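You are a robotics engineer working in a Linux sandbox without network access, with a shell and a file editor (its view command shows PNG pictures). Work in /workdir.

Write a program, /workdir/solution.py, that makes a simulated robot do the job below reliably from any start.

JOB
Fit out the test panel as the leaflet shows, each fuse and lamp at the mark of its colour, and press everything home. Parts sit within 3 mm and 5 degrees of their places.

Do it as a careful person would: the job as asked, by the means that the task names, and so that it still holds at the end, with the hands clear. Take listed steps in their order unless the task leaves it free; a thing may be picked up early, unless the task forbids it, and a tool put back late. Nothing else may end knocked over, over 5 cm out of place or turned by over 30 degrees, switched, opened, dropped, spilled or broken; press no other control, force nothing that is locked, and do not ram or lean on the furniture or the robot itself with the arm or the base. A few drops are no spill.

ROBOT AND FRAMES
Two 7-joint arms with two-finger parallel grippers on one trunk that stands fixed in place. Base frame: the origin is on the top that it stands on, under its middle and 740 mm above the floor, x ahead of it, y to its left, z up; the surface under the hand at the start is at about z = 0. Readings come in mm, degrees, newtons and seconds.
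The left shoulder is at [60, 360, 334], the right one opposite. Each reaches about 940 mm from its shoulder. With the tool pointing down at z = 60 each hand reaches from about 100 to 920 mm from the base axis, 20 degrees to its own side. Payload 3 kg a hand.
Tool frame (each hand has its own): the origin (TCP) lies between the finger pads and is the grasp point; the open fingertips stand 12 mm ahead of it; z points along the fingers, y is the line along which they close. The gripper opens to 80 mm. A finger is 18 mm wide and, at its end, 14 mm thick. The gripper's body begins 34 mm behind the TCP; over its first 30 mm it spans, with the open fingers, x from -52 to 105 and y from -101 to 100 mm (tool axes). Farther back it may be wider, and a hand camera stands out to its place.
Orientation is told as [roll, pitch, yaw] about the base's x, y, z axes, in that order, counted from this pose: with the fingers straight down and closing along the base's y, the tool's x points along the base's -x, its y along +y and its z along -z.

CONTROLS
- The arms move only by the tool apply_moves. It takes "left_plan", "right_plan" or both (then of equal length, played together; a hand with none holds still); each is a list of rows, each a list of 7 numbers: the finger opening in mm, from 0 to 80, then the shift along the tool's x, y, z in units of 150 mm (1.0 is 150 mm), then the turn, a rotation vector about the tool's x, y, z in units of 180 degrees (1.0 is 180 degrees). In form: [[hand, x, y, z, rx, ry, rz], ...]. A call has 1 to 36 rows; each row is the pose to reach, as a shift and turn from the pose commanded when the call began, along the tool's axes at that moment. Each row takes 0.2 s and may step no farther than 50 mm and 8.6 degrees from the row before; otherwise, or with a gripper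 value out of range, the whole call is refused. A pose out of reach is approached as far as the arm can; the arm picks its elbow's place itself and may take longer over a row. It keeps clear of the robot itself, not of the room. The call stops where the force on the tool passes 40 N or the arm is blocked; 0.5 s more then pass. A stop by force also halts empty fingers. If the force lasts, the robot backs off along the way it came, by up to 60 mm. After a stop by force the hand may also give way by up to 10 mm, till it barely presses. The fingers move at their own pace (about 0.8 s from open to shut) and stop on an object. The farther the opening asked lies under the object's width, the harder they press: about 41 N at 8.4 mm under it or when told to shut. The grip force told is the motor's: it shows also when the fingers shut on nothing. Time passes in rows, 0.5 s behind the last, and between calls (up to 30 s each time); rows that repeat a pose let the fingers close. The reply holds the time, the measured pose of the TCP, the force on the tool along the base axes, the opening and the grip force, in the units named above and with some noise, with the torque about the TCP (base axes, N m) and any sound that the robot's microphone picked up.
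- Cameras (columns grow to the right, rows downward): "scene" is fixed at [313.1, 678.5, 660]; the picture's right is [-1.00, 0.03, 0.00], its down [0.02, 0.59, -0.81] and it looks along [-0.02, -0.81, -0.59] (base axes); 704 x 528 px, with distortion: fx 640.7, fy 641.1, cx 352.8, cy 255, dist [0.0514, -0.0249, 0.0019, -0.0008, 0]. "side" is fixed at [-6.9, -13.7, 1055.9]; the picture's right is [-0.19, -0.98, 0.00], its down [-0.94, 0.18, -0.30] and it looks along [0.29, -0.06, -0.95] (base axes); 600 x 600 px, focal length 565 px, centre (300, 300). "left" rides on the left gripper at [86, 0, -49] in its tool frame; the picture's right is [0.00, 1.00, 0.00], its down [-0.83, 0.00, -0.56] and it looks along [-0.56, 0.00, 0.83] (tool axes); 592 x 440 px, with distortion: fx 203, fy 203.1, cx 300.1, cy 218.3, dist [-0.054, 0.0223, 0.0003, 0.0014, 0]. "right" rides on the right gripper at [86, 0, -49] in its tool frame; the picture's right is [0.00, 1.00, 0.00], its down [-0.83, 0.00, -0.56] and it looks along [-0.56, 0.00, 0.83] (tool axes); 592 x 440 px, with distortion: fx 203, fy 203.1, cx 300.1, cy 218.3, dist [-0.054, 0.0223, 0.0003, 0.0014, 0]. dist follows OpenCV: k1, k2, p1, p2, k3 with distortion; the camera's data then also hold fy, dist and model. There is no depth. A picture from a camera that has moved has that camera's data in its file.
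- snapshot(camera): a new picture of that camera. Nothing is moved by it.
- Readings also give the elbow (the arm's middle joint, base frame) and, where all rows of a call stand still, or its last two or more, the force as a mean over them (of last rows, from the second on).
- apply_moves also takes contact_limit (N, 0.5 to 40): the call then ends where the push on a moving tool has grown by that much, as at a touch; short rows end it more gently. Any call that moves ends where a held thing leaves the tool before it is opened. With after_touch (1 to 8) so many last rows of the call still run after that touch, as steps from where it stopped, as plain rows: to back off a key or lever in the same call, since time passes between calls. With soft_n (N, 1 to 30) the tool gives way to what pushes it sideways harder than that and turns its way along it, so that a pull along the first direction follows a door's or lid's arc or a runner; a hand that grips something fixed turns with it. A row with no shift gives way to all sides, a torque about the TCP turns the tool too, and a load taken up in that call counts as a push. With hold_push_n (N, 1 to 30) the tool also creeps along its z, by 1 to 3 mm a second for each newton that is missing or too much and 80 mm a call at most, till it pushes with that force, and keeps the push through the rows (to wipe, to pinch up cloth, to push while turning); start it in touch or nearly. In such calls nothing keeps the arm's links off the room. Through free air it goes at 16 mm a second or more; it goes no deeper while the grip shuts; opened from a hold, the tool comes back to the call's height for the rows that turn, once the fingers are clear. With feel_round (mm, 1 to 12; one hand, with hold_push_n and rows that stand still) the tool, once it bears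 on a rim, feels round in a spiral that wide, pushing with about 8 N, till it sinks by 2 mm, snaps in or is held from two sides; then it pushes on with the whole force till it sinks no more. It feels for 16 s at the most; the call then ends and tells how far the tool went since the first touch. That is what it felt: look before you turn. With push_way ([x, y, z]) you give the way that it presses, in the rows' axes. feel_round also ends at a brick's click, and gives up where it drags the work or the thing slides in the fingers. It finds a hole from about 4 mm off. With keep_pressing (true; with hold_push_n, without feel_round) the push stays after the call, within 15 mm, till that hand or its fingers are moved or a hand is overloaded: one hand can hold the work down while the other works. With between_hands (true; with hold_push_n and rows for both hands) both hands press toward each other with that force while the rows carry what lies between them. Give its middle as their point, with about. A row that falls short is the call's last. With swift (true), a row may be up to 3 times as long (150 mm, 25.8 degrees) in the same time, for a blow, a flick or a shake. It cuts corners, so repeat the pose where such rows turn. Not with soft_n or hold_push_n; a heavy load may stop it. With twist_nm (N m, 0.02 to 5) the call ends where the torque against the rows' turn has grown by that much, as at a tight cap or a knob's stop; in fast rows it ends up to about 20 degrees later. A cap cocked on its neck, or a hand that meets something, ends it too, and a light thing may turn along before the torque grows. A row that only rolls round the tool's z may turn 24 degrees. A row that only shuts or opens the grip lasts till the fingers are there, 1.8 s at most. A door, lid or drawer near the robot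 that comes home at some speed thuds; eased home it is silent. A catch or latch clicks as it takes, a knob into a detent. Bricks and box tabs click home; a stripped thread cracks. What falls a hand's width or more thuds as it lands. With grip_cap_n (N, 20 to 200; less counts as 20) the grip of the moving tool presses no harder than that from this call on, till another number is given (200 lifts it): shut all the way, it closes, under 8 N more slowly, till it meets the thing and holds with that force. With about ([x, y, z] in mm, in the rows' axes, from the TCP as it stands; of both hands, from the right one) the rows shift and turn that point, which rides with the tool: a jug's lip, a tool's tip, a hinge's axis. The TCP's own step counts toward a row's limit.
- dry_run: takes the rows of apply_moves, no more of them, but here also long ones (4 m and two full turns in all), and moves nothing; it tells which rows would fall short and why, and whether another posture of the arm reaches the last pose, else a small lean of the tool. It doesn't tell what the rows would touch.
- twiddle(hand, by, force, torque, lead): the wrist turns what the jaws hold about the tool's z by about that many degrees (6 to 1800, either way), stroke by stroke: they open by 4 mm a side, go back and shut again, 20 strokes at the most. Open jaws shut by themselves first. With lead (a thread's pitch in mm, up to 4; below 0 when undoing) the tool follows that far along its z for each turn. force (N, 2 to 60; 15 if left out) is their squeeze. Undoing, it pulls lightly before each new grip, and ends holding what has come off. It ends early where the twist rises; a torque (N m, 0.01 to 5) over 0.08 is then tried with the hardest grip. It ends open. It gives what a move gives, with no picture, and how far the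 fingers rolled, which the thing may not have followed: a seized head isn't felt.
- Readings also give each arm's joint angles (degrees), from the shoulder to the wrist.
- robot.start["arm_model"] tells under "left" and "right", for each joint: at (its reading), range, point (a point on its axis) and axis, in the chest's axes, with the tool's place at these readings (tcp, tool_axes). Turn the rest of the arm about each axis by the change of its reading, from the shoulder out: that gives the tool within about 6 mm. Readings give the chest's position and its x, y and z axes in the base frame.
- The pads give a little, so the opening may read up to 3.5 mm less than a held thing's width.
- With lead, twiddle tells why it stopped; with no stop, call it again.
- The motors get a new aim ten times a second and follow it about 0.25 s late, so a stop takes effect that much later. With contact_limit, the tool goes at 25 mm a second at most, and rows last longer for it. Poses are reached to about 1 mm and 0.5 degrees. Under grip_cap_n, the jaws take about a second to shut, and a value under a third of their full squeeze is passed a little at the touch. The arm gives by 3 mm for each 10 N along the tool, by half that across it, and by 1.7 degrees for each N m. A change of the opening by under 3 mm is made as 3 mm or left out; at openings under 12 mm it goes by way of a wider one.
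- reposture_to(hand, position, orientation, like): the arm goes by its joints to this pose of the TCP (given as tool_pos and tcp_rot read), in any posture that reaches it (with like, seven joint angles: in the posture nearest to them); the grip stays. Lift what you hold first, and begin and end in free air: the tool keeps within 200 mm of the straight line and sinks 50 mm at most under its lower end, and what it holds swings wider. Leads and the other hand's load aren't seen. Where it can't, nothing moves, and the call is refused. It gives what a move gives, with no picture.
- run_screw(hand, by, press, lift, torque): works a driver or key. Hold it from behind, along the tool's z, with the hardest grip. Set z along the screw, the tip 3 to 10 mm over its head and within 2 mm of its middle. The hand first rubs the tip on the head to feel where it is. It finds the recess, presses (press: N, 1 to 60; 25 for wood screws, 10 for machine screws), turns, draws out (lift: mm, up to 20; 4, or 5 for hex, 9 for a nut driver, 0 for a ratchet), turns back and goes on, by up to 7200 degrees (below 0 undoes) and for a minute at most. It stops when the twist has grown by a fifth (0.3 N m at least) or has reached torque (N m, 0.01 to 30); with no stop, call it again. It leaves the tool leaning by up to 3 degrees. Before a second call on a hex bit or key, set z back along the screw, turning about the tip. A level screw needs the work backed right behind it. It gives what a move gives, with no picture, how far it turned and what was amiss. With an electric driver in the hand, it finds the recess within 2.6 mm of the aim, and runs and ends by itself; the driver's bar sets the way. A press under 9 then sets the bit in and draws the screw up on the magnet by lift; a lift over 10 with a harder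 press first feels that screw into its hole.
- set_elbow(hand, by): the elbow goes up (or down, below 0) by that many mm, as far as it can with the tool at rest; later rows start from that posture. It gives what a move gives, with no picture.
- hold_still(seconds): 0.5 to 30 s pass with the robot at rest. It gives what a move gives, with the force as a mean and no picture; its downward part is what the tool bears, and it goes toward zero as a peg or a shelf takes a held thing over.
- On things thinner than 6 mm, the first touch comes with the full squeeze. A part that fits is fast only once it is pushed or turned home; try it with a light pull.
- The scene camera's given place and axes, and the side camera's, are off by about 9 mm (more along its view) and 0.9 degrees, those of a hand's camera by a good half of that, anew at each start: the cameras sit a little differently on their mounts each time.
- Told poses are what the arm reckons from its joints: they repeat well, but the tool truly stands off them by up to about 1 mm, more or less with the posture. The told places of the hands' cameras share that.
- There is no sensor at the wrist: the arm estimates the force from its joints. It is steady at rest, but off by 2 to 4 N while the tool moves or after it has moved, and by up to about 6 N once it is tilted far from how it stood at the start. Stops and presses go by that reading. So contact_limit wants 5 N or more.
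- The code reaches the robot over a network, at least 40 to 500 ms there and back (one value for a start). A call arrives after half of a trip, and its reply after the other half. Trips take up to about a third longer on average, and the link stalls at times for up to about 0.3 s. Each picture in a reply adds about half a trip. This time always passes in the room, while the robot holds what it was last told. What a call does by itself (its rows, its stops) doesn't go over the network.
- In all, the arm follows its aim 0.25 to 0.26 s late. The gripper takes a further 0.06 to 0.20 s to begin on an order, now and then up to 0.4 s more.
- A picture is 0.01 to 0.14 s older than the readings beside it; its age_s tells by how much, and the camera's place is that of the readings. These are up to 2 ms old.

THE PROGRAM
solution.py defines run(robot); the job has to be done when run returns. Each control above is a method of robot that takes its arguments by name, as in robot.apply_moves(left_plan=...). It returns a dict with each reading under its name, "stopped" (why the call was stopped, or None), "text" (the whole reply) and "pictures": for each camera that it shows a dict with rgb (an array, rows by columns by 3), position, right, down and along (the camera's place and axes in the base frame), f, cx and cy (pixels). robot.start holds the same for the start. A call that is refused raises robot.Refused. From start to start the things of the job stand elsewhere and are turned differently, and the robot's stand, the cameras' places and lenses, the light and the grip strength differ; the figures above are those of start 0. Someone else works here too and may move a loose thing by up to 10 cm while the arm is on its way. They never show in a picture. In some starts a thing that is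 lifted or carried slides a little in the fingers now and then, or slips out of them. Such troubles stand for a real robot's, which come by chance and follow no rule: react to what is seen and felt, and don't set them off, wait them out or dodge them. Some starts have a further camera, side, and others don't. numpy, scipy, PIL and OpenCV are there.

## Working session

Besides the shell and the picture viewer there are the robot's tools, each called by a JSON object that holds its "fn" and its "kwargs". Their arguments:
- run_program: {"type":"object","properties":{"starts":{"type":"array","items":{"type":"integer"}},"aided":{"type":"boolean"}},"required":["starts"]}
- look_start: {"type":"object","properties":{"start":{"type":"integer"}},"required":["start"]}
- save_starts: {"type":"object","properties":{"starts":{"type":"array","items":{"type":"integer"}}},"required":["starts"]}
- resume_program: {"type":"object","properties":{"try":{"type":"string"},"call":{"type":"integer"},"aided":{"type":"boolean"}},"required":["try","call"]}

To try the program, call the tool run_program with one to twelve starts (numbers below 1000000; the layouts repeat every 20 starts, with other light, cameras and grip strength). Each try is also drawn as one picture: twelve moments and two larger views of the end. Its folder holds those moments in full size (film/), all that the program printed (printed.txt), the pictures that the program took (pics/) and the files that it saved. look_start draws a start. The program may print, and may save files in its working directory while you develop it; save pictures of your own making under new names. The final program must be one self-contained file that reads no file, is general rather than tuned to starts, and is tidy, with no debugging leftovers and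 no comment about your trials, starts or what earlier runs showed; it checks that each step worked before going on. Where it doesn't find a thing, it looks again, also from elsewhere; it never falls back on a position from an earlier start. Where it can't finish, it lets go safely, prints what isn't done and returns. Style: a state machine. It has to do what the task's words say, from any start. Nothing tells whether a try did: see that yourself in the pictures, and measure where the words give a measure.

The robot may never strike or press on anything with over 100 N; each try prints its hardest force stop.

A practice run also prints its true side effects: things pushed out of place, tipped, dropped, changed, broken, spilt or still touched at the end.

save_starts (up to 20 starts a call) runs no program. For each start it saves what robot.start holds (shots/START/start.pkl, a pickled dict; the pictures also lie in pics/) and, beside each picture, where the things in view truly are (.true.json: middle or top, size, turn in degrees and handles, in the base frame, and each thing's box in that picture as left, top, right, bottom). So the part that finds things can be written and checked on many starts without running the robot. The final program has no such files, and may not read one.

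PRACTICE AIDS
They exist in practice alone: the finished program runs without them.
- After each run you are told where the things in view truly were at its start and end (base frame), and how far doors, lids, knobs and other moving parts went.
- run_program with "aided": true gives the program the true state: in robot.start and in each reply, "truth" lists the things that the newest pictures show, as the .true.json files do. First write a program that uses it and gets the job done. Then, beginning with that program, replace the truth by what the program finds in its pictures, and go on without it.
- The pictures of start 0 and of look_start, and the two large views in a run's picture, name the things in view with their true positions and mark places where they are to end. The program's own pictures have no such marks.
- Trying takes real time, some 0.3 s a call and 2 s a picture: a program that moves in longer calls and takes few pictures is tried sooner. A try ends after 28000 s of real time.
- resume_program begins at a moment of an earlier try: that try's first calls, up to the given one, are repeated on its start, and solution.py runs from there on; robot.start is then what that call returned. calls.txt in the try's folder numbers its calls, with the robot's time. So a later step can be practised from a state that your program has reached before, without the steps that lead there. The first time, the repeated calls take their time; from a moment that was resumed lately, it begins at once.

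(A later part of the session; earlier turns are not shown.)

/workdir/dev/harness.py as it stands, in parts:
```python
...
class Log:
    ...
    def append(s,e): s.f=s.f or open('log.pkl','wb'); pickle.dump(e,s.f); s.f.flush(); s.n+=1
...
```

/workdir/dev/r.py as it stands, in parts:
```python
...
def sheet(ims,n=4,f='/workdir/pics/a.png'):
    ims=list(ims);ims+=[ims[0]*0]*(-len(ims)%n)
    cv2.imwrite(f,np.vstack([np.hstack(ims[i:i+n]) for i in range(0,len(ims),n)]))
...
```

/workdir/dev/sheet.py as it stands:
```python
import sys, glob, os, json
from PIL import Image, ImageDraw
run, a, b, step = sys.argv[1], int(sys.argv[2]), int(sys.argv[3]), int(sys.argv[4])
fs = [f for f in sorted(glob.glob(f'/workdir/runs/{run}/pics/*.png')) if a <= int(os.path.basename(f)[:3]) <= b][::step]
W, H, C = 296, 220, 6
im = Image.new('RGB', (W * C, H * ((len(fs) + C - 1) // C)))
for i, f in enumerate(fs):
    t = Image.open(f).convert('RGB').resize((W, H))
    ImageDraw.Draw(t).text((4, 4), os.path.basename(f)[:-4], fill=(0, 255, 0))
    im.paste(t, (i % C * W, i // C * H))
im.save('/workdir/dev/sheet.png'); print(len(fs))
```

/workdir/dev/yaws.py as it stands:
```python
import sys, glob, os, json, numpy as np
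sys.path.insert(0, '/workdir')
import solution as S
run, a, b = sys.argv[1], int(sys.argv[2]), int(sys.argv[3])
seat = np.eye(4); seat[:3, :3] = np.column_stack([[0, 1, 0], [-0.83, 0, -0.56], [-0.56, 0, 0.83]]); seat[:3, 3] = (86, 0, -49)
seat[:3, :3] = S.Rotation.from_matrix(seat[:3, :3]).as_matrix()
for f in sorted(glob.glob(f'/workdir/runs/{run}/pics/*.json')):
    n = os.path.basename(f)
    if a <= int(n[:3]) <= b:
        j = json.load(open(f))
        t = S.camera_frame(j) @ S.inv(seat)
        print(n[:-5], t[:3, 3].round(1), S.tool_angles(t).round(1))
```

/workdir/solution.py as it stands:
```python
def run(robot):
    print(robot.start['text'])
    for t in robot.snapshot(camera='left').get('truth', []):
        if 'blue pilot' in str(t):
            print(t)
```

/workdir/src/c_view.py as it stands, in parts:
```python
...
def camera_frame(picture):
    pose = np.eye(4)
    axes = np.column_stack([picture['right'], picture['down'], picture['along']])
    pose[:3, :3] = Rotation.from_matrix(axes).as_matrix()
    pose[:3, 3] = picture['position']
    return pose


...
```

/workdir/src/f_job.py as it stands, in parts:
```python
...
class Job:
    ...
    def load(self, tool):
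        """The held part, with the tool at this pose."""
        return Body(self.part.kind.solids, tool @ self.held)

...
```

{"fn": "resume_program", "kwargs": {"try": "033_start77", "call": 431, "aided": true}}

```text
start 77: the program ran to its end; ended at 643 s after 1 calls; force stops 0; side effects: tp lamp blue is still touched; picture: runs/035_start77/film.png
truly, at the start (base frame, mm): big can capacitor middle [325.0, -355.0, 47.0], turned -90.0 degrees; small can capacitor middle [325.0, -435.0, 41.0], turned -90.0 degrees; red fuse middle [280.0, 159.0, 24.0], turned -90.0 degrees; yellow fuse middle [280.0, 94.0, 24.0], turned -90.0 degrees; blue fuse middle [280.0, 224.0, 24.0], turned -90.0 degrees; porcelain fuse cover middle [400.0, 225.0, 33.0], turned -90.0 degrees; porcelain fuse cover middle [400.0, 160.0, 33.0], turned -90.0 degrees; porcelain fuse cover middle [400.0, 95.0, 33.0], turned -90.0 degrees; red pilot lamp middle [205.0, 95.0, 31.0], turned -90.0 degrees; yellow pilot lamp middle [205.0, 225.0, 31.0], turned -90.0 degrees; blue pilot lamp middle [205.0, 160.0, 31.0], turned -90.0 degrees; mushroom knob middle [410.0, -395.0, 25.0], turned -90.0 degrees; plug-in relay middle [235.0, -355.0, 40.0], turned -90.0 degrees; plug-in relay middle [235.0, -435.0, 40.0], turned -90.0 degrees; test panel leaflet middle [595.0, -120.0, 133.0], turned -90.0 degrees; test panel middle [280.0, -120.0, 36.0], turned -90.0 degrees
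truly, at the end (base frame, mm): big can capacitor middle [325.0, -355.0, 47.0], turned -90.0 degrees; small can capacitor middle [325.0, -435.0, 41.0], turned -90.0 degrees; porcelain fuse cover middle [240.0, -56.0, 57.0], turned -90.0 degrees; porcelain fuse cover middle [240.0, 2.0, 57.0], turned -90.0 degrees; porcelain fuse cover middle [240.0, -114.0, 57.0], turned -90.0 degrees; blue pilot lamp middle [338.0, -114.0, 56.0], turned -90.0 degrees; mushroom knob middle [410.0, -395.0, 25.0], turned -90.0 degrees; plug-in relay middle [235.0, -355.0, 40.0], turned -90.0 degrees; plug-in relay middle [235.0, -435.0, 40.0], turned -90.0 degrees; panel parts board middle [325.0, -120.0, 13.0], turned -90.0 degrees; test panel middle [280.0, -120.0, 36.0], turned -90.0 degrees; test panel leaflet middle [595.0, -120.0, 133.0], turned -90.0 degrees
t: 643.2
left_tool_pos: [340.9, -114.6, 69.6]
left_tcp_rot: [-0.6, 24.3, -0.3]
left_contact_force: [-1.8, -1.0, 17.8]
left_mean force: [-2.97, 0.89, 18.46]
left_moment: [0.01, -0.18, 0.12]
left_opening: 20.8
left_gripper_force: 34.6
left_joint angles: [40.8, 32.3, 14.2, 115.2, 16.2, 48.7, 41.2]
left_elbow: [226.1, 190.2, 558.1]
right_tool_pos: [368.4, -420.6, 239.0]
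right_tcp_rot: [0.2, 25.0, -0.1]
right_contact_force: [0.6, -1.3, -0.8]
right_mean force: [0.61, -1.31, -0.79]
right_moment: [0.23, 0.18, 0.06]
right_opening: 42.1
right_gripper_force: 0.0
right_joint angles: [-2.0, -18.1, -7.0, 150.1, -5.6, 72.8, -5.2]
right_elbow: [38.9, -369.1, 660.0]
left joints allow a turn about the tool's z of: [290.0, -90.0]
chest position: [0.1, -0.1, 334.0]
chest axes: [[1.0, 0.0, 0.0002], [0.0, 1.0, -0.0001], [-0.0002, 0.0001, 1.0]]
heard: snap
{'name': 'blue pilot lamp', 'centre': [338.0, -114.0, 56.0], 'size': [22.0, 22.0, 38.0], 'yaw': -90.0, 'tilt': 0, 'foot_top_z': [37.0, 75.0]}
```

{"fn": "resume_program", "kwargs": {"try": "033_start77", "call": 435, "aided": true}}

```text
start 77: the program ran to its end; ended at 648 s after 1 calls; force stops 0; side effects: none; picture: runs/036_start77/film.png
truly, at the start (base frame, mm): big can capacitor middle [325.0, -355.0, 47.0], turned -90.0 degrees; small can capacitor middle [325.0, -435.0, 41.0], turned -90.0 degrees; red fuse middle [280.0, 159.0, 24.0], turned -90.0 degrees; yellow fuse middle [280.0, 94.0, 24.0], turned -90.0 degrees; blue fuse middle [280.0, 224.0, 24.0], turned -90.0 degrees; porcelain fuse cover middle [400.0, 225.0, 33.0], turned -90.0 degrees; porcelain fuse cover middle [400.0, 160.0, 33.0], turned -90.0 degrees; porcelain fuse cover middle [400.0, 95.0, 33.0], turned -90.0 degrees; red pilot lamp middle [205.0, 95.0, 31.0], turned -90.0 degrees; yellow pilot lamp middle [205.0, 225.0, 31.0], turned -90.0 degrees; blue pilot lamp middle [205.0, 160.0, 31.0], turned -90.0 degrees; mushroom knob middle [410.0, -395.0, 25.0], turned -90.0 degrees; plug-in relay middle [235.0, -355.0, 40.0], turned -90.0 degrees; plug-in relay middle [235.0, -435.0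, 40.0], turned -90.0 degrees; test panel leaflet middle [595.0, -120.0, 133.0], turned -90.0 degrees; test panel middle [280.0, -120.0, 36.0], turned -90.0 degrees
truly, at the end (base frame, mm): big can capacitor middle [325.0, -355.0, 47.0], turned -90.0 degrees; small can capacitor middle [325.0, -435.0, 41.0], turned -90.0 degrees; porcelain fuse cover middle [240.0, -56.0, 57.0], turned -90.0 degrees; porcelain fuse cover middle [240.0, 2.0, 57.0], turned -90.0 degrees; porcelain fuse cover middle [240.0, -114.0, 57.0], turned -90.0 degrees; red pilot lamp middle [205.0, 95.0, 31.0], turned -90.0 degrees; blue pilot lamp middle [338.0, -114.0, 56.0], turned -90.0 degrees; mushroom knob middle [410.0, -395.0, 25.0], turned -90.0 degrees; plug-in relay middle [235.0, -355.0, 40.0], turned -90.0 degrees; plug-in relay middle [235.0, -435.0, 40.0], turned -90.0 degrees; panel parts board middle [325.0, -120.0, 13.0], turned -90.0 degrees; test panel middle [280.0, -120.0, 36.0], turned -90.0 degrees; test panel leaflet middle [595.0, -120.0, 133.0], turned -90.0 degrees
taken
{'name': 'blue pilot lamp', 'centre': [338.0, -114.0, 56.0], 'size': [22.0, 22.0, 38.0], 'yaw': -90.0, 'tilt': 0, 'foot_top_z': [37.0, 75.0]}
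```

```bash
cd /workdir; python - <<'EOF'
import glob, os
calls = [l.split() for l in open('runs/033_start77/calls.txt')]
snaps = [c for c in calls if c[3] == 'snapshot']
pics = [os.path.basename(f)[:-4] for f in sorted(glob.glob('runs/033_start77/pics/*.png'))][4:]
print([(c[0], p) for c, p in zip(snaps, pics) if 435 < int(c[0]) < 580])
EOF
cp dev/final_033.py /tmp/solution.py; sed -i "s#sys.path.insert(0, '/workdir')#sys.path.insert(0, '/tmp')#" dev/yaws.py; python dev/yaws.py 033_start77 535 615
```

```text
[('440', '485_left'), ('443', '488_left'), ('447', '493_left'), ('449', '495_left'), ('451', '497_left'), ('458', '504_left'), ('463', '509_left'), ('466', '512_left'), ('470', '516_left'), ('472', '518_left'), ('474', '521_left'), ('481', '528_left'), ('488', '535_right'), ('490', '537_right'), ('493', '540_right'), ('497', '544_right'), ('499', '546_right'), ('501', '548_right'), ('508', '556_right'), ('514', '562_right'), ('516', '564_right'), ('518', '566_right'), ('522', '570_right'), ('526', '574_right'), ('528', '576_right'), ('530', '578_right'), ('537', '586_right'), ('543', '592_right'), ('546', '595_right'), ('550', '599_right'), ('552', '601_right'), ('555', '604_right'), ('557', '606_right'), ('559', '608_right'), ('564', '613_right'), ('566', '615_right'), ('568', '618_right'), ('571', '621_right'), ('575', '625_right'), ('577', '627_right'), ('579', '629_right')]
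535_right [ 325.2 -434.6   95.1] [-14.9  14.7  -0.5]
537_right [ 325.7 -433.    94.5] [-14.7  14.8   0. ]
540_right [ 325.9 -433.5   47.9] [-14.8  14.8   0. ]
544_right [ 325.7 -433.1  143.6] [-15.3  14.8   0.1]
546_right [ 338.6 -243.1  143. ] [-15.2  14.8   0. ]
548_right [ 338.4 -242.2   94.2] [-14.8  14.9  -0. ]
556_right [ 336.7 -242.5  105.5] [-15.2  14.9   0.1]
562_right [ 325.6 -354.4  118. ] [-14.7  15.4  -0. ]
564_right [ 361.6 -394.9  102.6] [-14.7  15.9  -0.2]
566_right [ 376.5 -336.6   89.3] [-14.7  15.8  -0.2]
570_right [ 325.6 -354.2   57.7] [-15.2  15.3  -0.1]
574_right [ 325.4 -354.   168.5] [-15.1  15.3  -0. ]
576_right [ 337.7 -177.6  166.9] [-14.8  15.3   0.1]
578_right [ 338.  -177.6  104.2] [-14.7  15.3   0.1]
586_right [ 336.  -178.7  113.8] [-14.8  15.3  -0. ]
592_right [ 410.8 -394.8  130.4] [-15.2  14.9   0.1]
595_right [ 411.6 -393.8   41.2] [-14.9  14.9  -0.3]
599_right [ 410.8 -393.7  149.8] [-14.9  14.9  -0.3]
601_right [ 352.9 -312.2  149.1] [-15.   14.7  -0.6]
604_right [ 393.  -373.   169.5] [ 0.  24.9 -0. ]
606_right [ 443.  -311.4  169.1] [ 0.  24.9 -0.1]
608_right [ 392.8 -252.4  168.8] [-0.1 24.7 -0.3]
613_right [ 386.  -356.5   71. ] [-15.1  14.8  -0.3]
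615_right [ 421.9 -398.    71.1] [-15.1  14.8  -0.3]
```

{"fn": "resume_program", "kwargs": {"try": "033_start77", "call": 481, "aided": true}}

```text
start 77: the program ran to its end; ended at 706 s after 1 calls; force stops 0; side effects: none; picture: runs/037_start77/film.png
truly, at the start (base frame, mm): big can capacitor middle [325.0, -355.0, 47.0], turned -90.0 degrees; small can capacitor middle [325.0, -435.0, 41.0], turned -90.0 degrees; red fuse middle [280.0, 159.0, 24.0], turned -90.0 degrees; yellow fuse middle [280.0, 94.0, 24.0], turned -90.0 degrees; blue fuse middle [280.0, 224.0, 24.0], turned -90.0 degrees; porcelain fuse cover middle [400.0, 225.0, 33.0], turned -90.0 degrees; porcelain fuse cover middle [400.0, 160.0, 33.0], turned -90.0 degrees; porcelain fuse cover middle [400.0, 95.0, 33.0], turned -90.0 degrees; red pilot lamp middle [205.0, 95.0, 31.0], turned -90.0 degrees; yellow pilot lamp middle [205.0, 225.0, 31.0], turned -90.0 degrees; blue pilot lamp middle [205.0, 160.0, 31.0], turned -90.0 degrees; mushroom knob middle [410.0, -395.0, 25.0], turned -90.0 degrees; plug-in relay middle [235.0, -355.0, 40.0], turned -90.0 degrees; plug-in relay middle [235.0, -435.0, 40.0], turned -90.0 degrees; test panel leaflet middle [595.0, -120.0, 133.0], turned -90.0 degrees; test panel middle [280.0, -120.0, 36.0], turned -90.0 degrees
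truly, at the end (base frame, mm): big can capacitor middle [325.0, -355.0, 47.0], turned -90.0 degrees; small can capacitor middle [325.0, -435.0, 41.0], turned -90.0 degrees; porcelain fuse cover middle [240.0, -56.0, 57.0], turned -90.0 degrees; porcelain fuse cover middle [240.0, 2.0, 57.0], turned -90.0 degrees; porcelain fuse cover middle [240.0, -114.0, 57.0], turned -90.0 degrees; red pilot lamp middle [338.0, 2.0, 56.0], turned -91.0 degrees; yellow pilot lamp middle [338.0, -56.0, 56.0], turned -89.0 degrees; blue pilot lamp middle [338.0, -114.0, 56.0], turned -90.0 degrees; mushroom knob middle [410.0, -395.0, 25.0], turned -90.0 degrees; plug-in relay middle [235.0, -355.0, 40.0], turned -90.0 degrees; plug-in relay middle [235.0, -435.0, 40.0], turned -90.0 degrees; panel parts board middle [325.0, -120.0, 13.0], turned -90.0 degrees; test panel middle [280.0, -120.0, 36.0], turned -90.0 degrees; test panel leaflet middle [595.0, -120.0, 133.0], turned -90.0 degrees
taken
{'name': 'blue pilot lamp', 'centre': [338.0, -114.0, 56.0], 'size': [22.0, 22.0, 38.0], 'yaw': -90.0, 'tilt': 0, 'foot_top_z': [37.0, 75.0]}
```

{"fn": "resume_program", "kwargs": {"try": "033_start77", "call": 537, "aided": true}}

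```text
start 77: the program ran to its end; ended at 784 s after 1 calls; force stops 0; side effects: tp base is still touched; tp can small is still touched; picture: runs/038_start77/film.png
truly, at the start (base frame, mm): big can capacitor middle [325.0, -355.0, 47.0], turned -90.0 degrees; small can capacitor middle [325.0, -435.0, 41.0], turned -90.0 degrees; red fuse middle [280.0, 159.0, 24.0], turned -90.0 degrees; yellow fuse middle [280.0, 94.0, 24.0], turned -90.0 degrees; blue fuse middle [280.0, 224.0, 24.0], turned -90.0 degrees; porcelain fuse cover middle [400.0, 225.0, 33.0], turned -90.0 degrees; porcelain fuse cover middle [400.0, 160.0, 33.0], turned -90.0 degrees; porcelain fuse cover middle [400.0, 95.0, 33.0], turned -90.0 degrees; red pilot lamp middle [205.0, 95.0, 31.0], turned -90.0 degrees; yellow pilot lamp middle [205.0, 225.0, 31.0], turned -90.0 degrees; blue pilot lamp middle [205.0, 160.0, 31.0], turned -90.0 degrees; mushroom knob middle [410.0, -395.0, 25.0], turned -90.0 degrees; plug-in relay middle [235.0, -355.0, 40.0], turned -90.0 degrees; plug-in relay middle [235.0, -435.0, 40.0], turned -90.0 degrees; test panel leaflet middle [595.0, -120.0, 133.0], turned -90.0 degrees; test panel middle [280.0, -120.0, 36.0], turned -90.0 degrees
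truly, at the end (base frame, mm): big can capacitor middle [326.0, -353.0, 47.0], turned -90.0 degrees; small can capacitor middle [333.0, -240.0, 96.0], turned -91.0 degrees; porcelain fuse cover middle [238.0, -53.0, 68.0], turned -91.0 degrees; porcelain fuse cover middle [238.0, 5.0, 65.0], turned -90.0 degrees; porcelain fuse cover middle [237.0, -111.0, 71.0], turned -90.0 degrees; yellow pilot lamp middle [335.0, -54.0, 76.0], turned -90.0 degrees; blue pilot lamp middle [335.0, -112.0, 79.0], turned -91.0 degrees; mushroom knob middle [410.0, -395.0, 25.0], turned -90.0 degrees; plug-in relay middle [235.0, -355.0, 40.0], turned -90.0 degrees; plug-in relay middle [235.0, -435.0, 40.0], turned -90.0 degrees; test panel middle [279.0, -119.0, 54.0], turned -91.0 degrees; panel parts board middle [325.0, -120.0, 13.0], turned -90.0 degrees; test panel leaflet middle [595.0, -120.0, 133.0], turned -90.0 degrees; towel middle [123.0, 600.0, 20.0], its own corners [[53.0, 642.0, 1.0], [11.0, 548.0, 16.0], [268.0, 559.0, 1.0], [219.0, 688.0, 1.0]], 28% lying open
taken
{'name': 'blue pilot lamp', 'centre': [335.0, -112.0, 79.0], 'size': [22.0, 22.0, 38.0], 'yaw': -91.0, 'tilt': 6, 'foot_top_z': [59.0, 100.0]}
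```

```bash
cd /workdir; ls runs/038_start77 runs/038_start77/pics; python dev/yaws.py 038_start77 0 999; tail -5 runs/038_start77/calls.txt; sed -n 500,545p runs/033_start77/calls.txt | tr '\n' ';'; python dev/sheet.py 033_start77 544 629 1
```

```text
runs/038_start77:
calls.txt
film
film.png
pics
printed.txt
solution.py

runs/038_start77/pics:
592_right.json
592_right.png
593_left.json
593_left.png
592_right [ 335.1 -175.2   81.7] [-16.8   9.3  -9.3]
593_left [375.5 417.5 239.6] [-0.4 24.6  0.1]
534 776.4 s apply_moves
535 782.8 s apply_moves
536 784.1 s apply_moves
537 784.2 s snapshot
538 784.2 s snapshot
500 728.0 s apply_moves;501 728.1 s snapshot;502 729.5 s apply_moves;503 732.0 s apply_moves;504 735.4 s apply_moves;505 737.1 s apply_moves;506 739.2 s apply_moves;507 740.5 s apply_moves;508 740.6 s snapshot;509 741.2 s dry_run;510 741.2 s dry_run;511 741.3 s dry_run;512 742.2 s apply_moves;513 743.6 s apply_moves;514 743.6 s snapshot;515 744.9 s apply_moves;516 744.9 s snapshot;517 746.1 s apply_moves;518 746.2 s snapshot;519 751.5 s apply_moves;520 752.6 s apply_moves;521 755.1 s apply_moves;522 755.2 s snapshot;523 756.9 s apply_moves;524 758.6 s apply_moves;525 760.2 s apply_moves;526 760.3 s snapshot;527 763.4 s apply_moves;528 763.4 s snapshot;529 767.2 s apply_moves;530 767.2 s snapshot;531 768.6 s apply_moves;532 771.4 s apply_moves;533 774.7 s apply_moves;534 776.5 s apply_moves;535 778.7 s apply_moves;536 780.0 s apply_moves;537 780.1 s snapshot;538 783.3 s dry_run;539 783.4 s dry_run;540 783.4 s dry_run;541 784.4 s apply_moves;542 786.3 s apply_moves;543 786.4 s snapshot;544 787.7 s apply_moves;545 789.8 s apply_moves;26
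```

View /workdir/runs/038_start77/film.png

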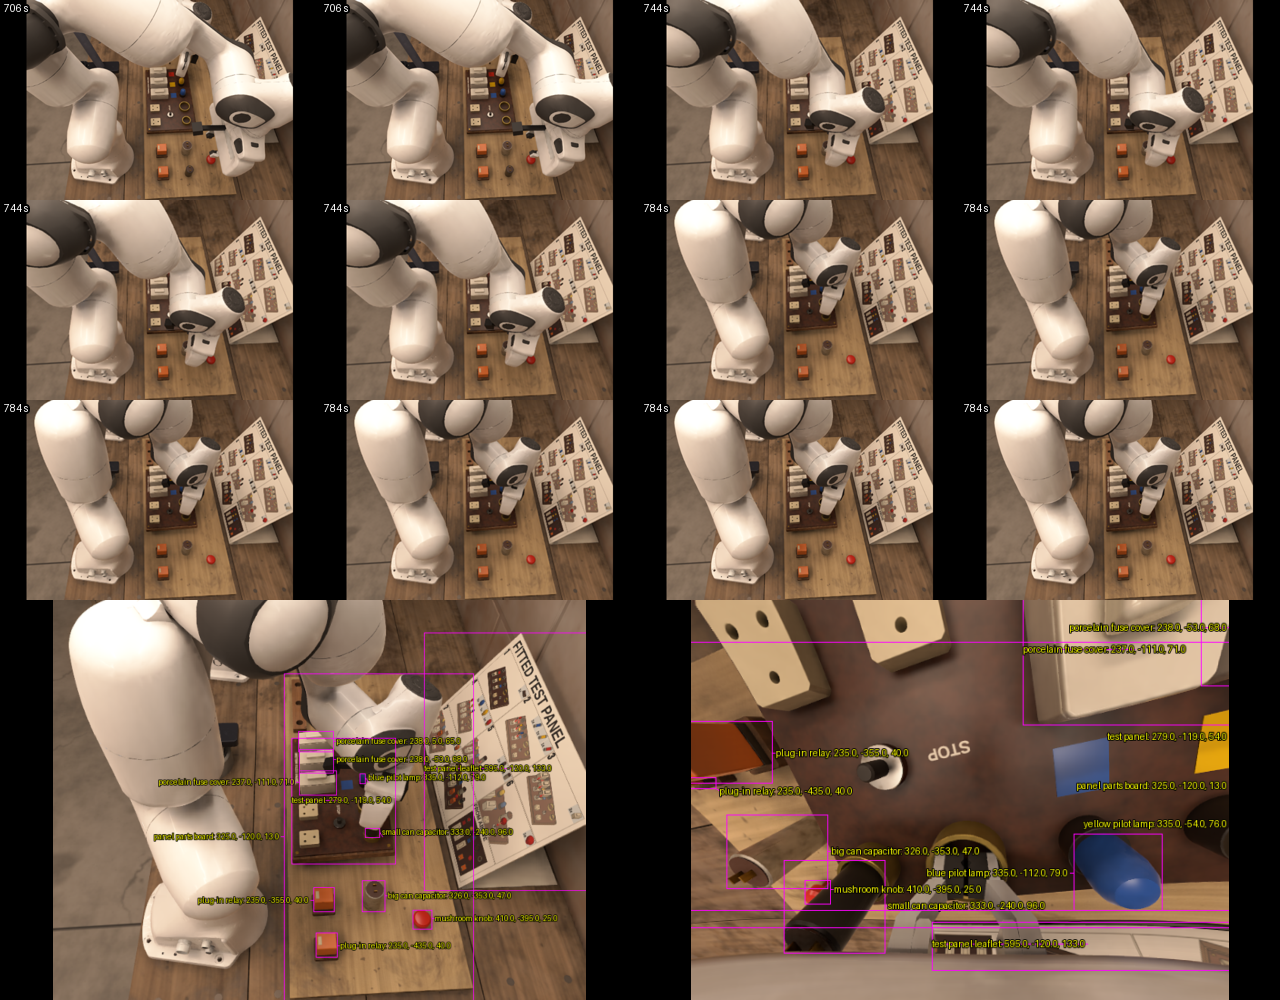

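```bash
cd /workdir; cp dev/final_033.py solution.py; cat dev/harness.py | head -120; ls -d runs/*/ | sed 's/_start.*//' | sort | uniq -c | tr '\n' ' '
```

```text
# ======== development harness (not part of the final program)
import pickle, time, traceback, sys, resource
np.set_printoptions(precision=1, suppress=True, linewidth=200)
class Log:
    n=0; f=None
    def append(s,e): s.f=s.f or open('log.pkl','wb'); pickle.dump(e,s.f); s.f.flush(); s.n+=1
    def __len__(s): return s.n
LOG=Log(); TXT=open('log.txt','w',1)
def log(*a): TXT.write(' '.join(f'{x:.2f}' if isinstance(x,(float,np.floating)) else str(x) for x in a)+'\n')
def six(T): return np.r_[T[:3,3],Rotation.from_matrix(T[:3,:3]).as_rotvec(degrees=True)]
def tool6(T): return np.r_[T[:3,3],tool_angles(T)]
NOW={'state':'','t':0,'n':0,'truth':None}
class Spy:
    def __init__(s,robot): s._r=robot; s.start=robot.start; s.Refused=robot.Refused
    def __getattr__(s,name):
        def call(**kw):
            r=(name=='apply_moves' and HOOK and HOOK(s._r,kw)) or getattr(s._r,name)(**kw); NOW['n']+=1; NOW['t']=r.get('t',NOW['t']); NOW['truth']=r.get('truth',NOW['truth'])
            if name=='apply_moves':
                side='left' if 'left_plan' in kw else 'right'; NOW['read']=r
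                ex=[l for l in r['text'].split('\n') if not l.startswith(('t:','left_','right_','chest','right joints','left joints'))]
                log('     mv',NOW['n'],side[0],len(kw[side+'_plan']),{k:v for k,v in kw.items() if 'plan' not in k and k!='push_way'} or '',np.array(r[side+'_tool_pos']),np.array(r[side+'_tcp_rot']),'F',np.array(r[side+'_contact_force']),'w',r[side+'_opening'],'J',np.array(r[side+'_joint angles']).round().astype(int),' | '.join(ex)[:160])
            elif name=='reposture_to': log('     REPOSTURE',kw['hand'],r['text'].split('\n')[-1][:100] if r['stopped'] else ''); PATH and PATH[-1].append(('','R'))
            elif name=='dry_run': log('     dry',r['text'][:100].replace('\n',' '))
            elif name=='snapshot':
                LOG.append((NOW['state'],dict(pictures=r['pictures'],read=NOW.get('read'),n=NOW['n'],truth=r.get('truth'),job=snap(NOW.get('job'))))); log('     pic',len(LOG)-1)
            return r
        return call
HOOK=None
def snap(j):
    if j is None or j.panel is None: return None
    return dict(board=j.board.pose,holders=[(k,h.pose) for h in j.holders for k,p in enumerate(j.parts) if p.kind.holder is h.solids],panel=j.panel.pose,marks=[q.colour for q in j.panel.solids if q.colour in COLOURS and q.traced],held=j.held,side=j.arm.side,
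      parts=[(p.body and p.body.pose,p.body and p.body.level,p.home) for p in j.parts],sure=[p.sure for p in j.parts],part=j.parts.index(j.part) if j.part else None,
      cams={a.side:(a.camera.seat,a.camera.error,a.camera.white) for a in j.arms},opening=j.arm.opening)
def wrap(cls,name,after):
    f=getattr(cls,name)
    def g(self,*a,**k):
        r=f(self,*a,**k); after(self,r,*a); return r
    setattr(cls,name,g)
_fit=fit_pose
def fit_pose(*a,**k):
    r=_fit(*a,**k); NOW['sup']=r[1]; return r
_sight=sighting
def sighting(*a,**k):
    r=_sight(*a,**k); NOW['score']=r[0]; return r
wrap(Job,'measure_held',lambda s,r,v:log('   held',r,six(frame(yaw=-tool_angles(v.tool)[0])@shifted(v.tool,*-v.tool[:3,3])@s.held)))
wrap(Job,'measure_panel',lambda s,r,v,p:log('   panel',r,six(s.panel.pose)[[0,1,2,5]],'seat',s.seat()[:3,3]))
wrap(Job,'off_seat',lambda s,r,b:log('   off_seat',np.array(r),'sup',NOW['sup']))
wrap(Job,'lose',lambda s,r,p:(log('   lose',p.kind.name,NOW['score']),PATH[-1].append(('','!'))))
def where(b): return f"({b.middle[0]:.0f},{b.middle[1]:.0f},{b.middle[2]:.0f} t{tilt_of(b.pose):.0f} h{heading(b.pose[:3,2 if 45<tilt_of(b.pose)<135 else 0]):.0f}{'' if b.level else '~'})"
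wrap(Job,'follow',lambda s,r,v:log('   follow',len(v),where(r[1]),'off',norm(r[1].middle-s.part.body.middle),'score',r[0]))
_spot=Job.spot_missing
def spot_missing(s,*a,**k):
    miss=[p for p in s.parts if not p.body]; _spot(s,*a,**k)
    for p in miss:
        log('   found',p.kind.name,p.body and where(p.body))
        if PATH and p.body and p is s.part: PATH[-1].append(('',where(p.body)))
Job.spot_missing=spot_missing
wrap(Job,'taken',lambda s,r,b:log('   taken score',NOW['score']))
_route=Planner.route; DEPTH=[0]
def route(s,body,stage,*a):
    n=NOW['n']; DEPTH[0]+=1
    try: r=_route(s,body,stage,*a)
    finally: DEPTH[0]-=1
    if not DEPTH[0]: log('   route',where(body),'stage',stage,'dry',NOW['n']-n,'effort',s.effort,r and (r.arm.side,round(r.width),round(r.opening),tool6(body.pose@r.grip).round(),tool6(r.goal@r.grip).round()))
    return r
Planner.route=route
wrap(Job,'calibrate_camera',lambda s,r,a,v:log('   cal',a.side,r,six(a.camera.error),six(s.panel.pose),a.camera.white))
PATH=[]
def _state(name):
    f=getattr(Job,name)
    def g(self):
        NOW['state']=f"{self.part.kind.name if self.part else ''} {name}"; NOW['job']=self; t=time.process_time()
        log('##',NOW['state'],'t',NOW['t'],'call',NOW['n'])
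        if name=='next_part': PATH.append([])
        elif PATH: PATH[-1].append((self.part.kind.name if self.part else '',name))
        r=f(self); log('   cpu',time.process_time()-t)
        if STOP and STOP(self,name,r): return State.DONE
        return r
    setattr(Job,name,g)
STOP=None
for _s in State:
    if _s is not State.DONE: _state(_s.name.lower())
VERBOSE=130
LET=dict(plan='P',search='S',approach='A',grasp='G',lift='L',carry='C',align='a',press='p',release='r',verify='v',set_down='D',put_back='B',dropped='X',find_panel_again='F',finish='Z')
NORMAL='plan approach grasp lift carry align press release verify'.split()
def run(robot):
    LOG.append(('start',robot.start))
    try: Job(Spy(robot)).run()
    except Exception: print(traceback.format_exc()[-900:])
    for p in PATH:
        if p and [n for _,n in p] not in (NORMAL,['finish'],['finish','R'],['plan','R']+NORMAL[1:]):
            t=p[0][0]+': '+''.join(LET.get(n,n) for _,n in p).replace('PAGLC','+').replace('aprv','=')
            log('PATH',t); print(t if len(t)<VERBOSE else t[:VERBOSE-20]+'...'+t[-17:])
    log('MEM',resource.getrusage(resource.RUSAGE_SELF).ru_maxrss/1e3,'CPU',time.process_time())
      8 runs/010       1 runs/011       4 runs/012       1 runs/013       1 runs/014       2 runs/015       6 runs/016       1 runs/018       2 runs/020       6 runs/021      12 runs/022       1 runs/023      12 runs/024      10 runs/025       2 runs/026      10 runs/027       6 runs/028      10 runs/029       6 runs/030       5 runs/031      10 runs/032      10 runs/033       1 runs/034       1 runs/035       1 runs/036       1 runs/037       1 runs/038 
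```

```bash
cd /workdir; cat > dev/spin.py <<'EOF'
import sys, glob, pickle
for d in sorted(sum((glob.glob(f'/workdir/runs/{p}*/log.pkl') for p in sys.argv[1:]), [])):
    f = open(d, 'rb'); last = {}; k = -1; aided = False
    while True:
        try: st, e = pickle.load(f)
        except Exception: break
        k += 1
        for t in (e.get('truth') or []):
            aided = True
            if 'lamp' in t['name'] and abs(t['centre'][0] - 338) < 3 and abs(t['centre'][2] - 56) < 2:
                n = t['name']
                if n in last and abs(t['yaw'] - last[n][0]) > 3:
                    print(d.split('/')[-2], n, last[n], '->', t['yaw'], k, st, t['tilt'])
                last[n] = (t['yaw'], k, st)
    print(d.split('/')[-2], 'aided' if aided else '-', end='; ') if '-v' in sys.argv else None
EOF
timeout 560 python dev/spin.py 02 030 031 -v
```

```text
020_start12 -; 020_start2 -; 021_start0 -; 021_start12 -; 021_start14 -; 021_start15 -; 021_start16 -; 021_start9 -; 022_start17 -; 022_start20 -; 022_start21 -; 022_start22 -; 022_start23 -; 022_start24 -; 022_start25 -; 022_start26 -; 022_start27 -; 022_start28 -; 022_start29 -; 023_start19 -; 024_start19 -; 024_start28 -; 024_start30 -; 024_start31 -; 024_start32 -; 024_start33 -; 024_start34 -; 024_start35 -; 024_start36 -; 024_start37 -; 024_start38 -; 024_start39 -; 025_start31 -; 025_start33 -; 025_start36 -; 025_start40 -; 025_start41 -; 025_start42 -; 025_start43 -; 025_start44 -; 025_start45 -; 025_start46 -; 026_start33 aided; 026_start36 aided; 027_start47 -; 027_start48 -; 027_start49 -; 027_start50 -; 027_start51 -; 027_start52 -; 027_start53 -; 027_start54 -; 027_start55 -; 027_start56 -; 028_start0 aided; 028_start14 aided; 028_start21 aided; 028_start31 aided; 028_start47 aided; 028_start9 aided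; 029_start47 -; 029_start57 -; 029_start58 -; 029_start59 -; 029_start60 -; 029_start61 -; 029_start62 -; 029_start63 -; 029_start64 -; 029_start65 -; 030_start1 aided; 030_start11 aided; 030_start16 aided; 030_start22 aided; 030_start27 aided; 030_start6 aided; 031_start1 aided; 031_start22 aided; 031_start33 aided; 031_start38 aided; 031_start6 aided; 
```

View /workdir/dev/sheet.png

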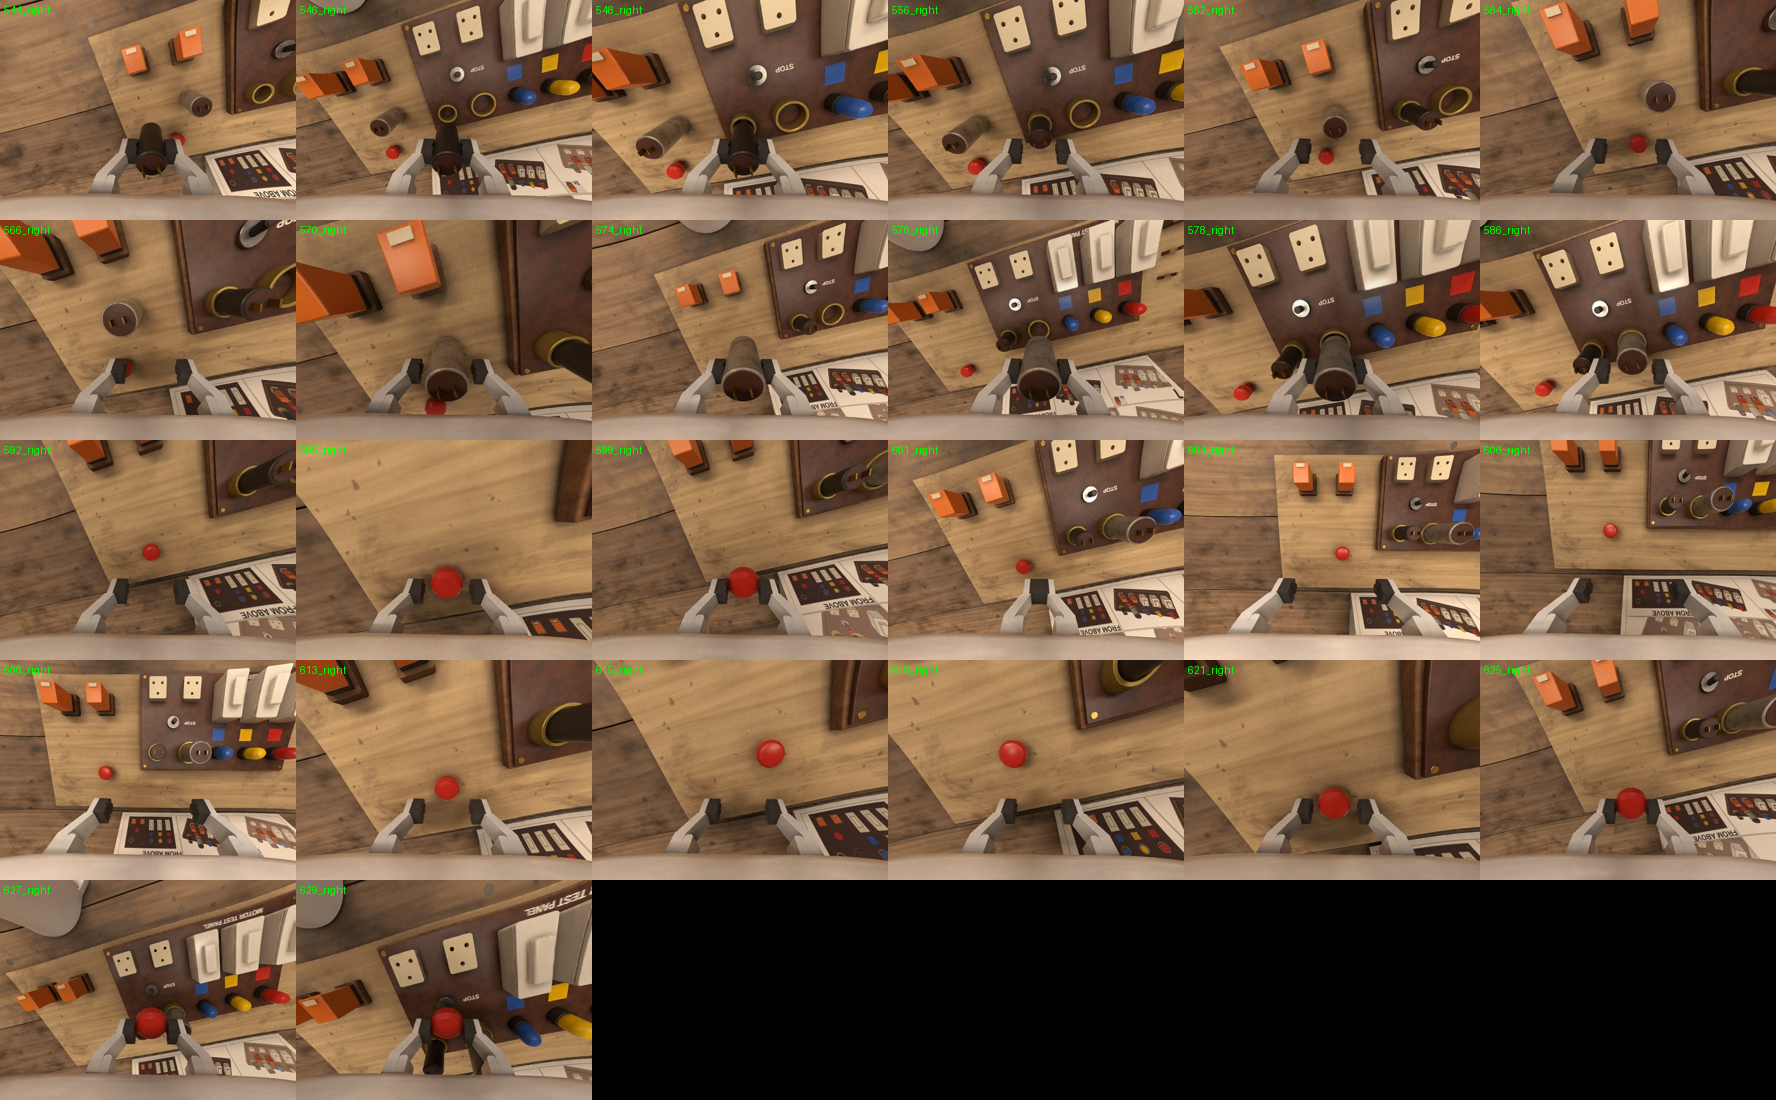

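```bash
cd /workdir; cat > dev/trace.py <<'EOF'
"""Sequence of tool places at each picture of a clean run, shortened."""
import sys, glob, os, json, numpy as np
sys.path.insert(0, '/tmp')
import solution as S
seat = np.eye(4); seat[:3, :3] = np.column_stack([[0, 1, 0], [-0.83, 0, -0.56], [-0.56, 0, 0.83]]); seat[:3, 3] = (86, 0, -49)
seat[:3, :3] = S.Rotation.from_matrix(seat[:3, :3]).as_matrix()
names = dict(bigC=(325,-355), smC=(325,-435), rF=(280,159), yF=(280,94), bF=(280,224), c1=(400,225), c2=(400,160), c3=(400,95), rL=(205,95), yL=(205,225), bL=(205,160), kn=(410,-395), r1=(235,-355), r2=(235,-435),
  H1=(240,2), H2=(240,-56), H3=(240,-114), S1=(338,2), S2=(338,-56), S3=(338,-114), RB=(338,-178), RS=(338,-242), SH=(278,-210), P1=(218,-178), P2=(218,-242))
for run in sys.argv[1:]:
    out = []
    for f in sorted(glob.glob(f'/workdir/runs/{run}/pics/*.json'))[20:]:
        t = S.camera_frame(json.load(open(f))) @ S.inv(seat)
        n = min(names, key=lambda n: np.hypot(*(t[:2, 3] - names[n])))
        n = n if np.hypot(*(t[:2, 3] - names[n])) < 20 else '?'
        if out and out[-1][0] == n: out[-1][1] += 1
        else: out.append([n, 1, os.path.basename(f)[:3]])
    print(run[-2:], ' '.join(f'{n}{"" if k == 3 else f"*{k}@{p}"}' for n, k, p in out))
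EOF
python dev/trace.py 033_start{74,75,76,78,79,80,81,82,83}
```

```text
74 bF H3 yF H2 rF H1 c2 H3 c3*2@168 ?*5@173 H2 c1 H1 bL S3 yL S2 rL S1 smC RS bigC RB kn SH r2 P1 r1 P2
75 bF H3 yF H2 rF H1 c2 H3 c3*1@172 ? c3 H2 ?*5@212 H1 bL S3 yL S2 rL S1 smC RS bigC*1@345 ?*2@347 bigC*2@353 RB kn SH r2 P1 r1 P2
76 bF H3 yF H2 rF H1 c2 H3 c3 H2 c1 H1 bL S3 yL S2 rL S1 smC RS bigC*1@323 ?*2@325 bigC*2@332 RB kn SH r2 P1 r1 P2
78 bF H3 yF H2 rF H1 c2 H3 c3 H2 c1 H1 bL S3 yL S2 rL S1 smC RS bigC RB kn SH r2 P1 r1 P2
79 bF H3 yF H2 rF H1 c2 H3 c1 H2 c3*1@196 ?*2@198 c3*2@205 H1 bL S3 yL S2 rL S1 smC RS bigC ? bigC*1@350 ?*2@352 bigC*2@358 RB kn SH r2 P1 r1 P2
80 bF H3 yF H2 rF H1 c2 H3 c3 H2 c1 H1 bL S3 yL S2 rL S1 smC RS bigC*1@325 ?*2@327 bigC RB kn SH r2 P1 r1 P2
81 bF H3 yF H2 rF H1 c3 H3 c2 H2 c1 H1 bL S3 yL S2 rL S1 smC RS bigC*2@322 ?*2@327 bigC*1@332 ?*2@334 bigC*2@340 RB kn SH r2 P1 r1 P2
82 bF H3 yF*1@089 ?*2@091 yF H2 rF H1 c2 H3 c1 H2 c3*1@207 ?*2@209 c3 H1 bL S3 yL S2 rL S1 smC RS bigC RB kn SH r2 P1 r1 P2
83 bF H3 yF H2 rF H1 c2 H3 c1 H2 c3 H1 bL S3 yL S2 rL S1 smC RS bigC RB kn SH*4@356 r2 P1 r1 P2
```

```bash
cd /workdir; python - <<'EOF'
import glob, os
from PIL import Image, ImageDraw
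rows = [(74, 168, 6), (75, 172, 6), (75, 212, 6), (79, 334, 6), (81, 322, 6)]
W, H = 296, 220
im = Image.new('RGB', (W * 6, H * len(rows)))
for r, (s, a, n) in enumerate(rows):
    fs = [f for f in sorted(glob.glob(f'runs/033_start{s}/pics/*.png')) if int(os.path.basename(f)[:3]) >= a][:n]
    for i, f in enumerate(fs):
        t = Image.open(f).convert('RGB').resize((W, H))
        ImageDraw.Draw(t).text((4, 4), f'{s} ' + os.path.basename(f)[:-4], fill=(0, 255, 0))
        im.paste(t, (i * W, r * H))
im.save('dev/sheet.png')
EOF
```

```text
(no output)
```

View /workdir/dev/sheet.png

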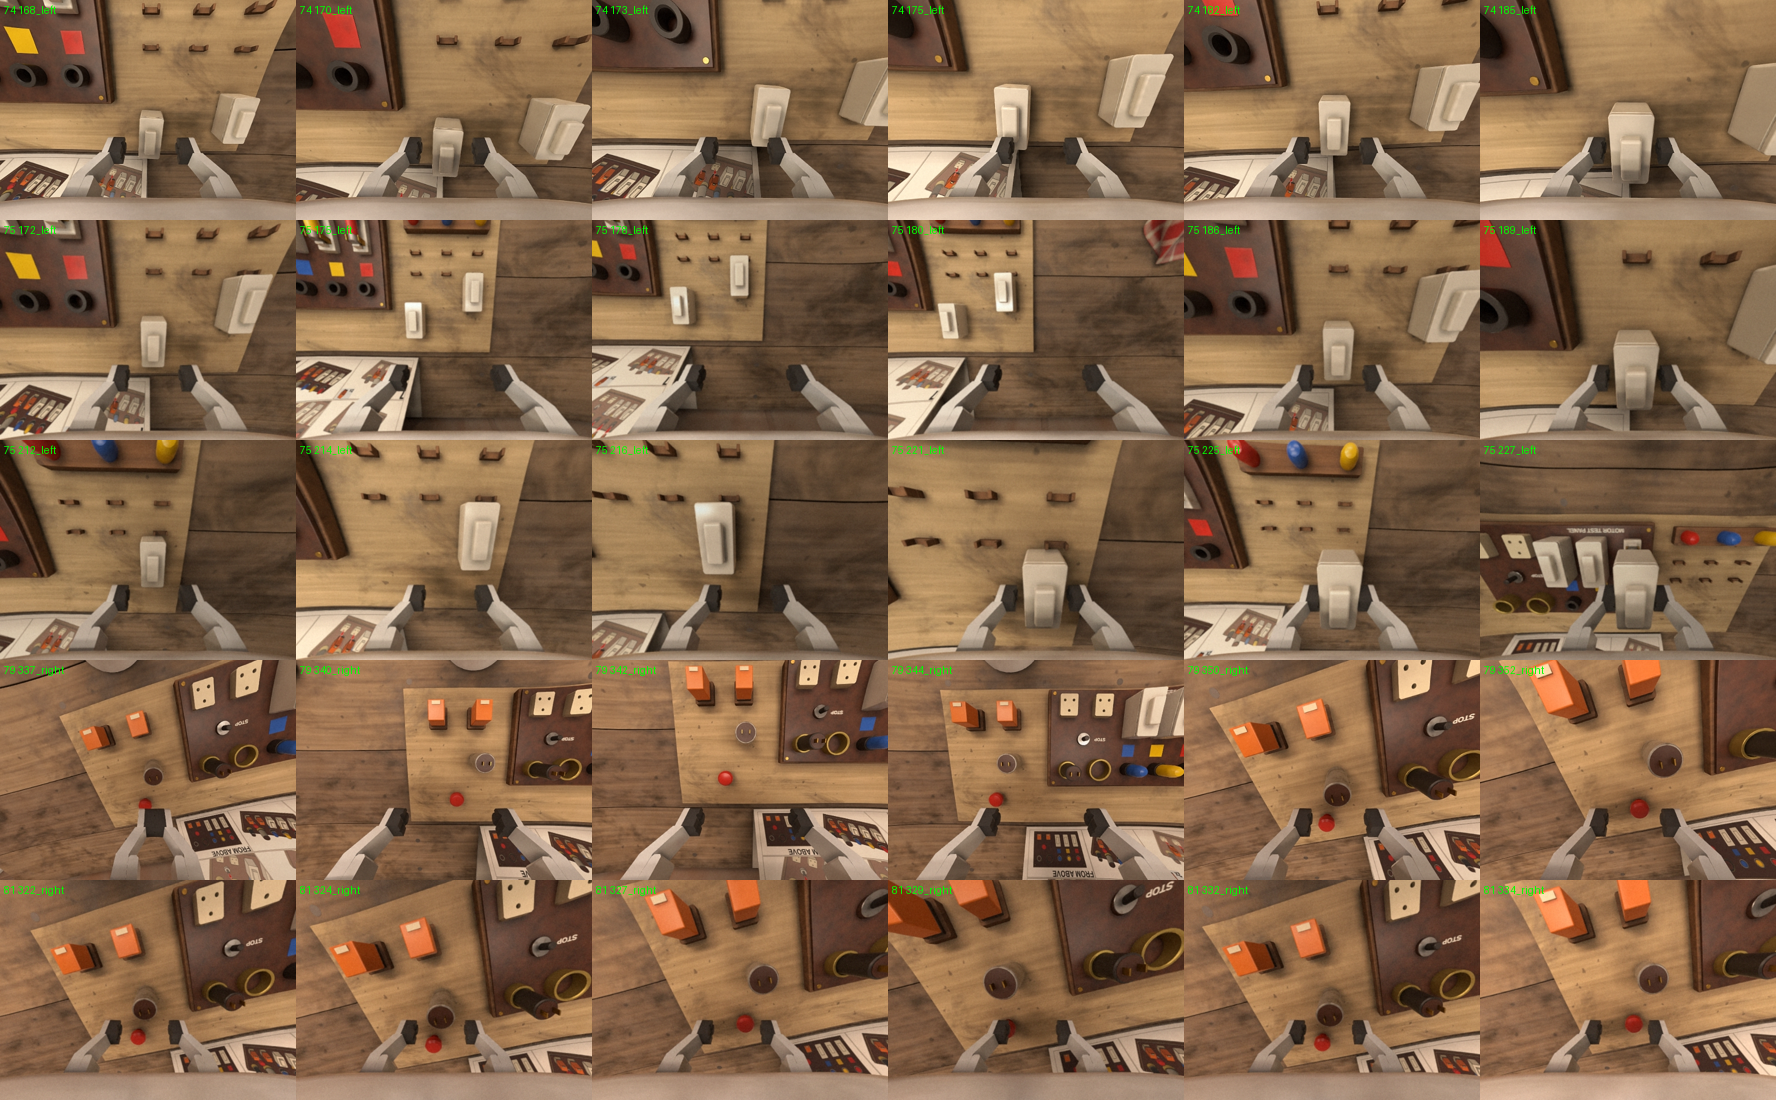

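```bash
cd /workdir; sed -i "s/ and abs(t\['centre'\]\[2\] - 56) < 2:/ and t['centre'][2] > 54 and t['tilt'] < 6:/" dev/spin.py; timeout 500 python dev/spin.py 026 028 030 031; cmp solution.py runs/033_start77/solution.py && cat src/*.py | cmp - solution.py && echo same
```

```text
031_start33 yellow pilot lamp (-90.0, 89, 'yellow lamp align') -> -75.0 90 yellow lamp verify 0
same
```

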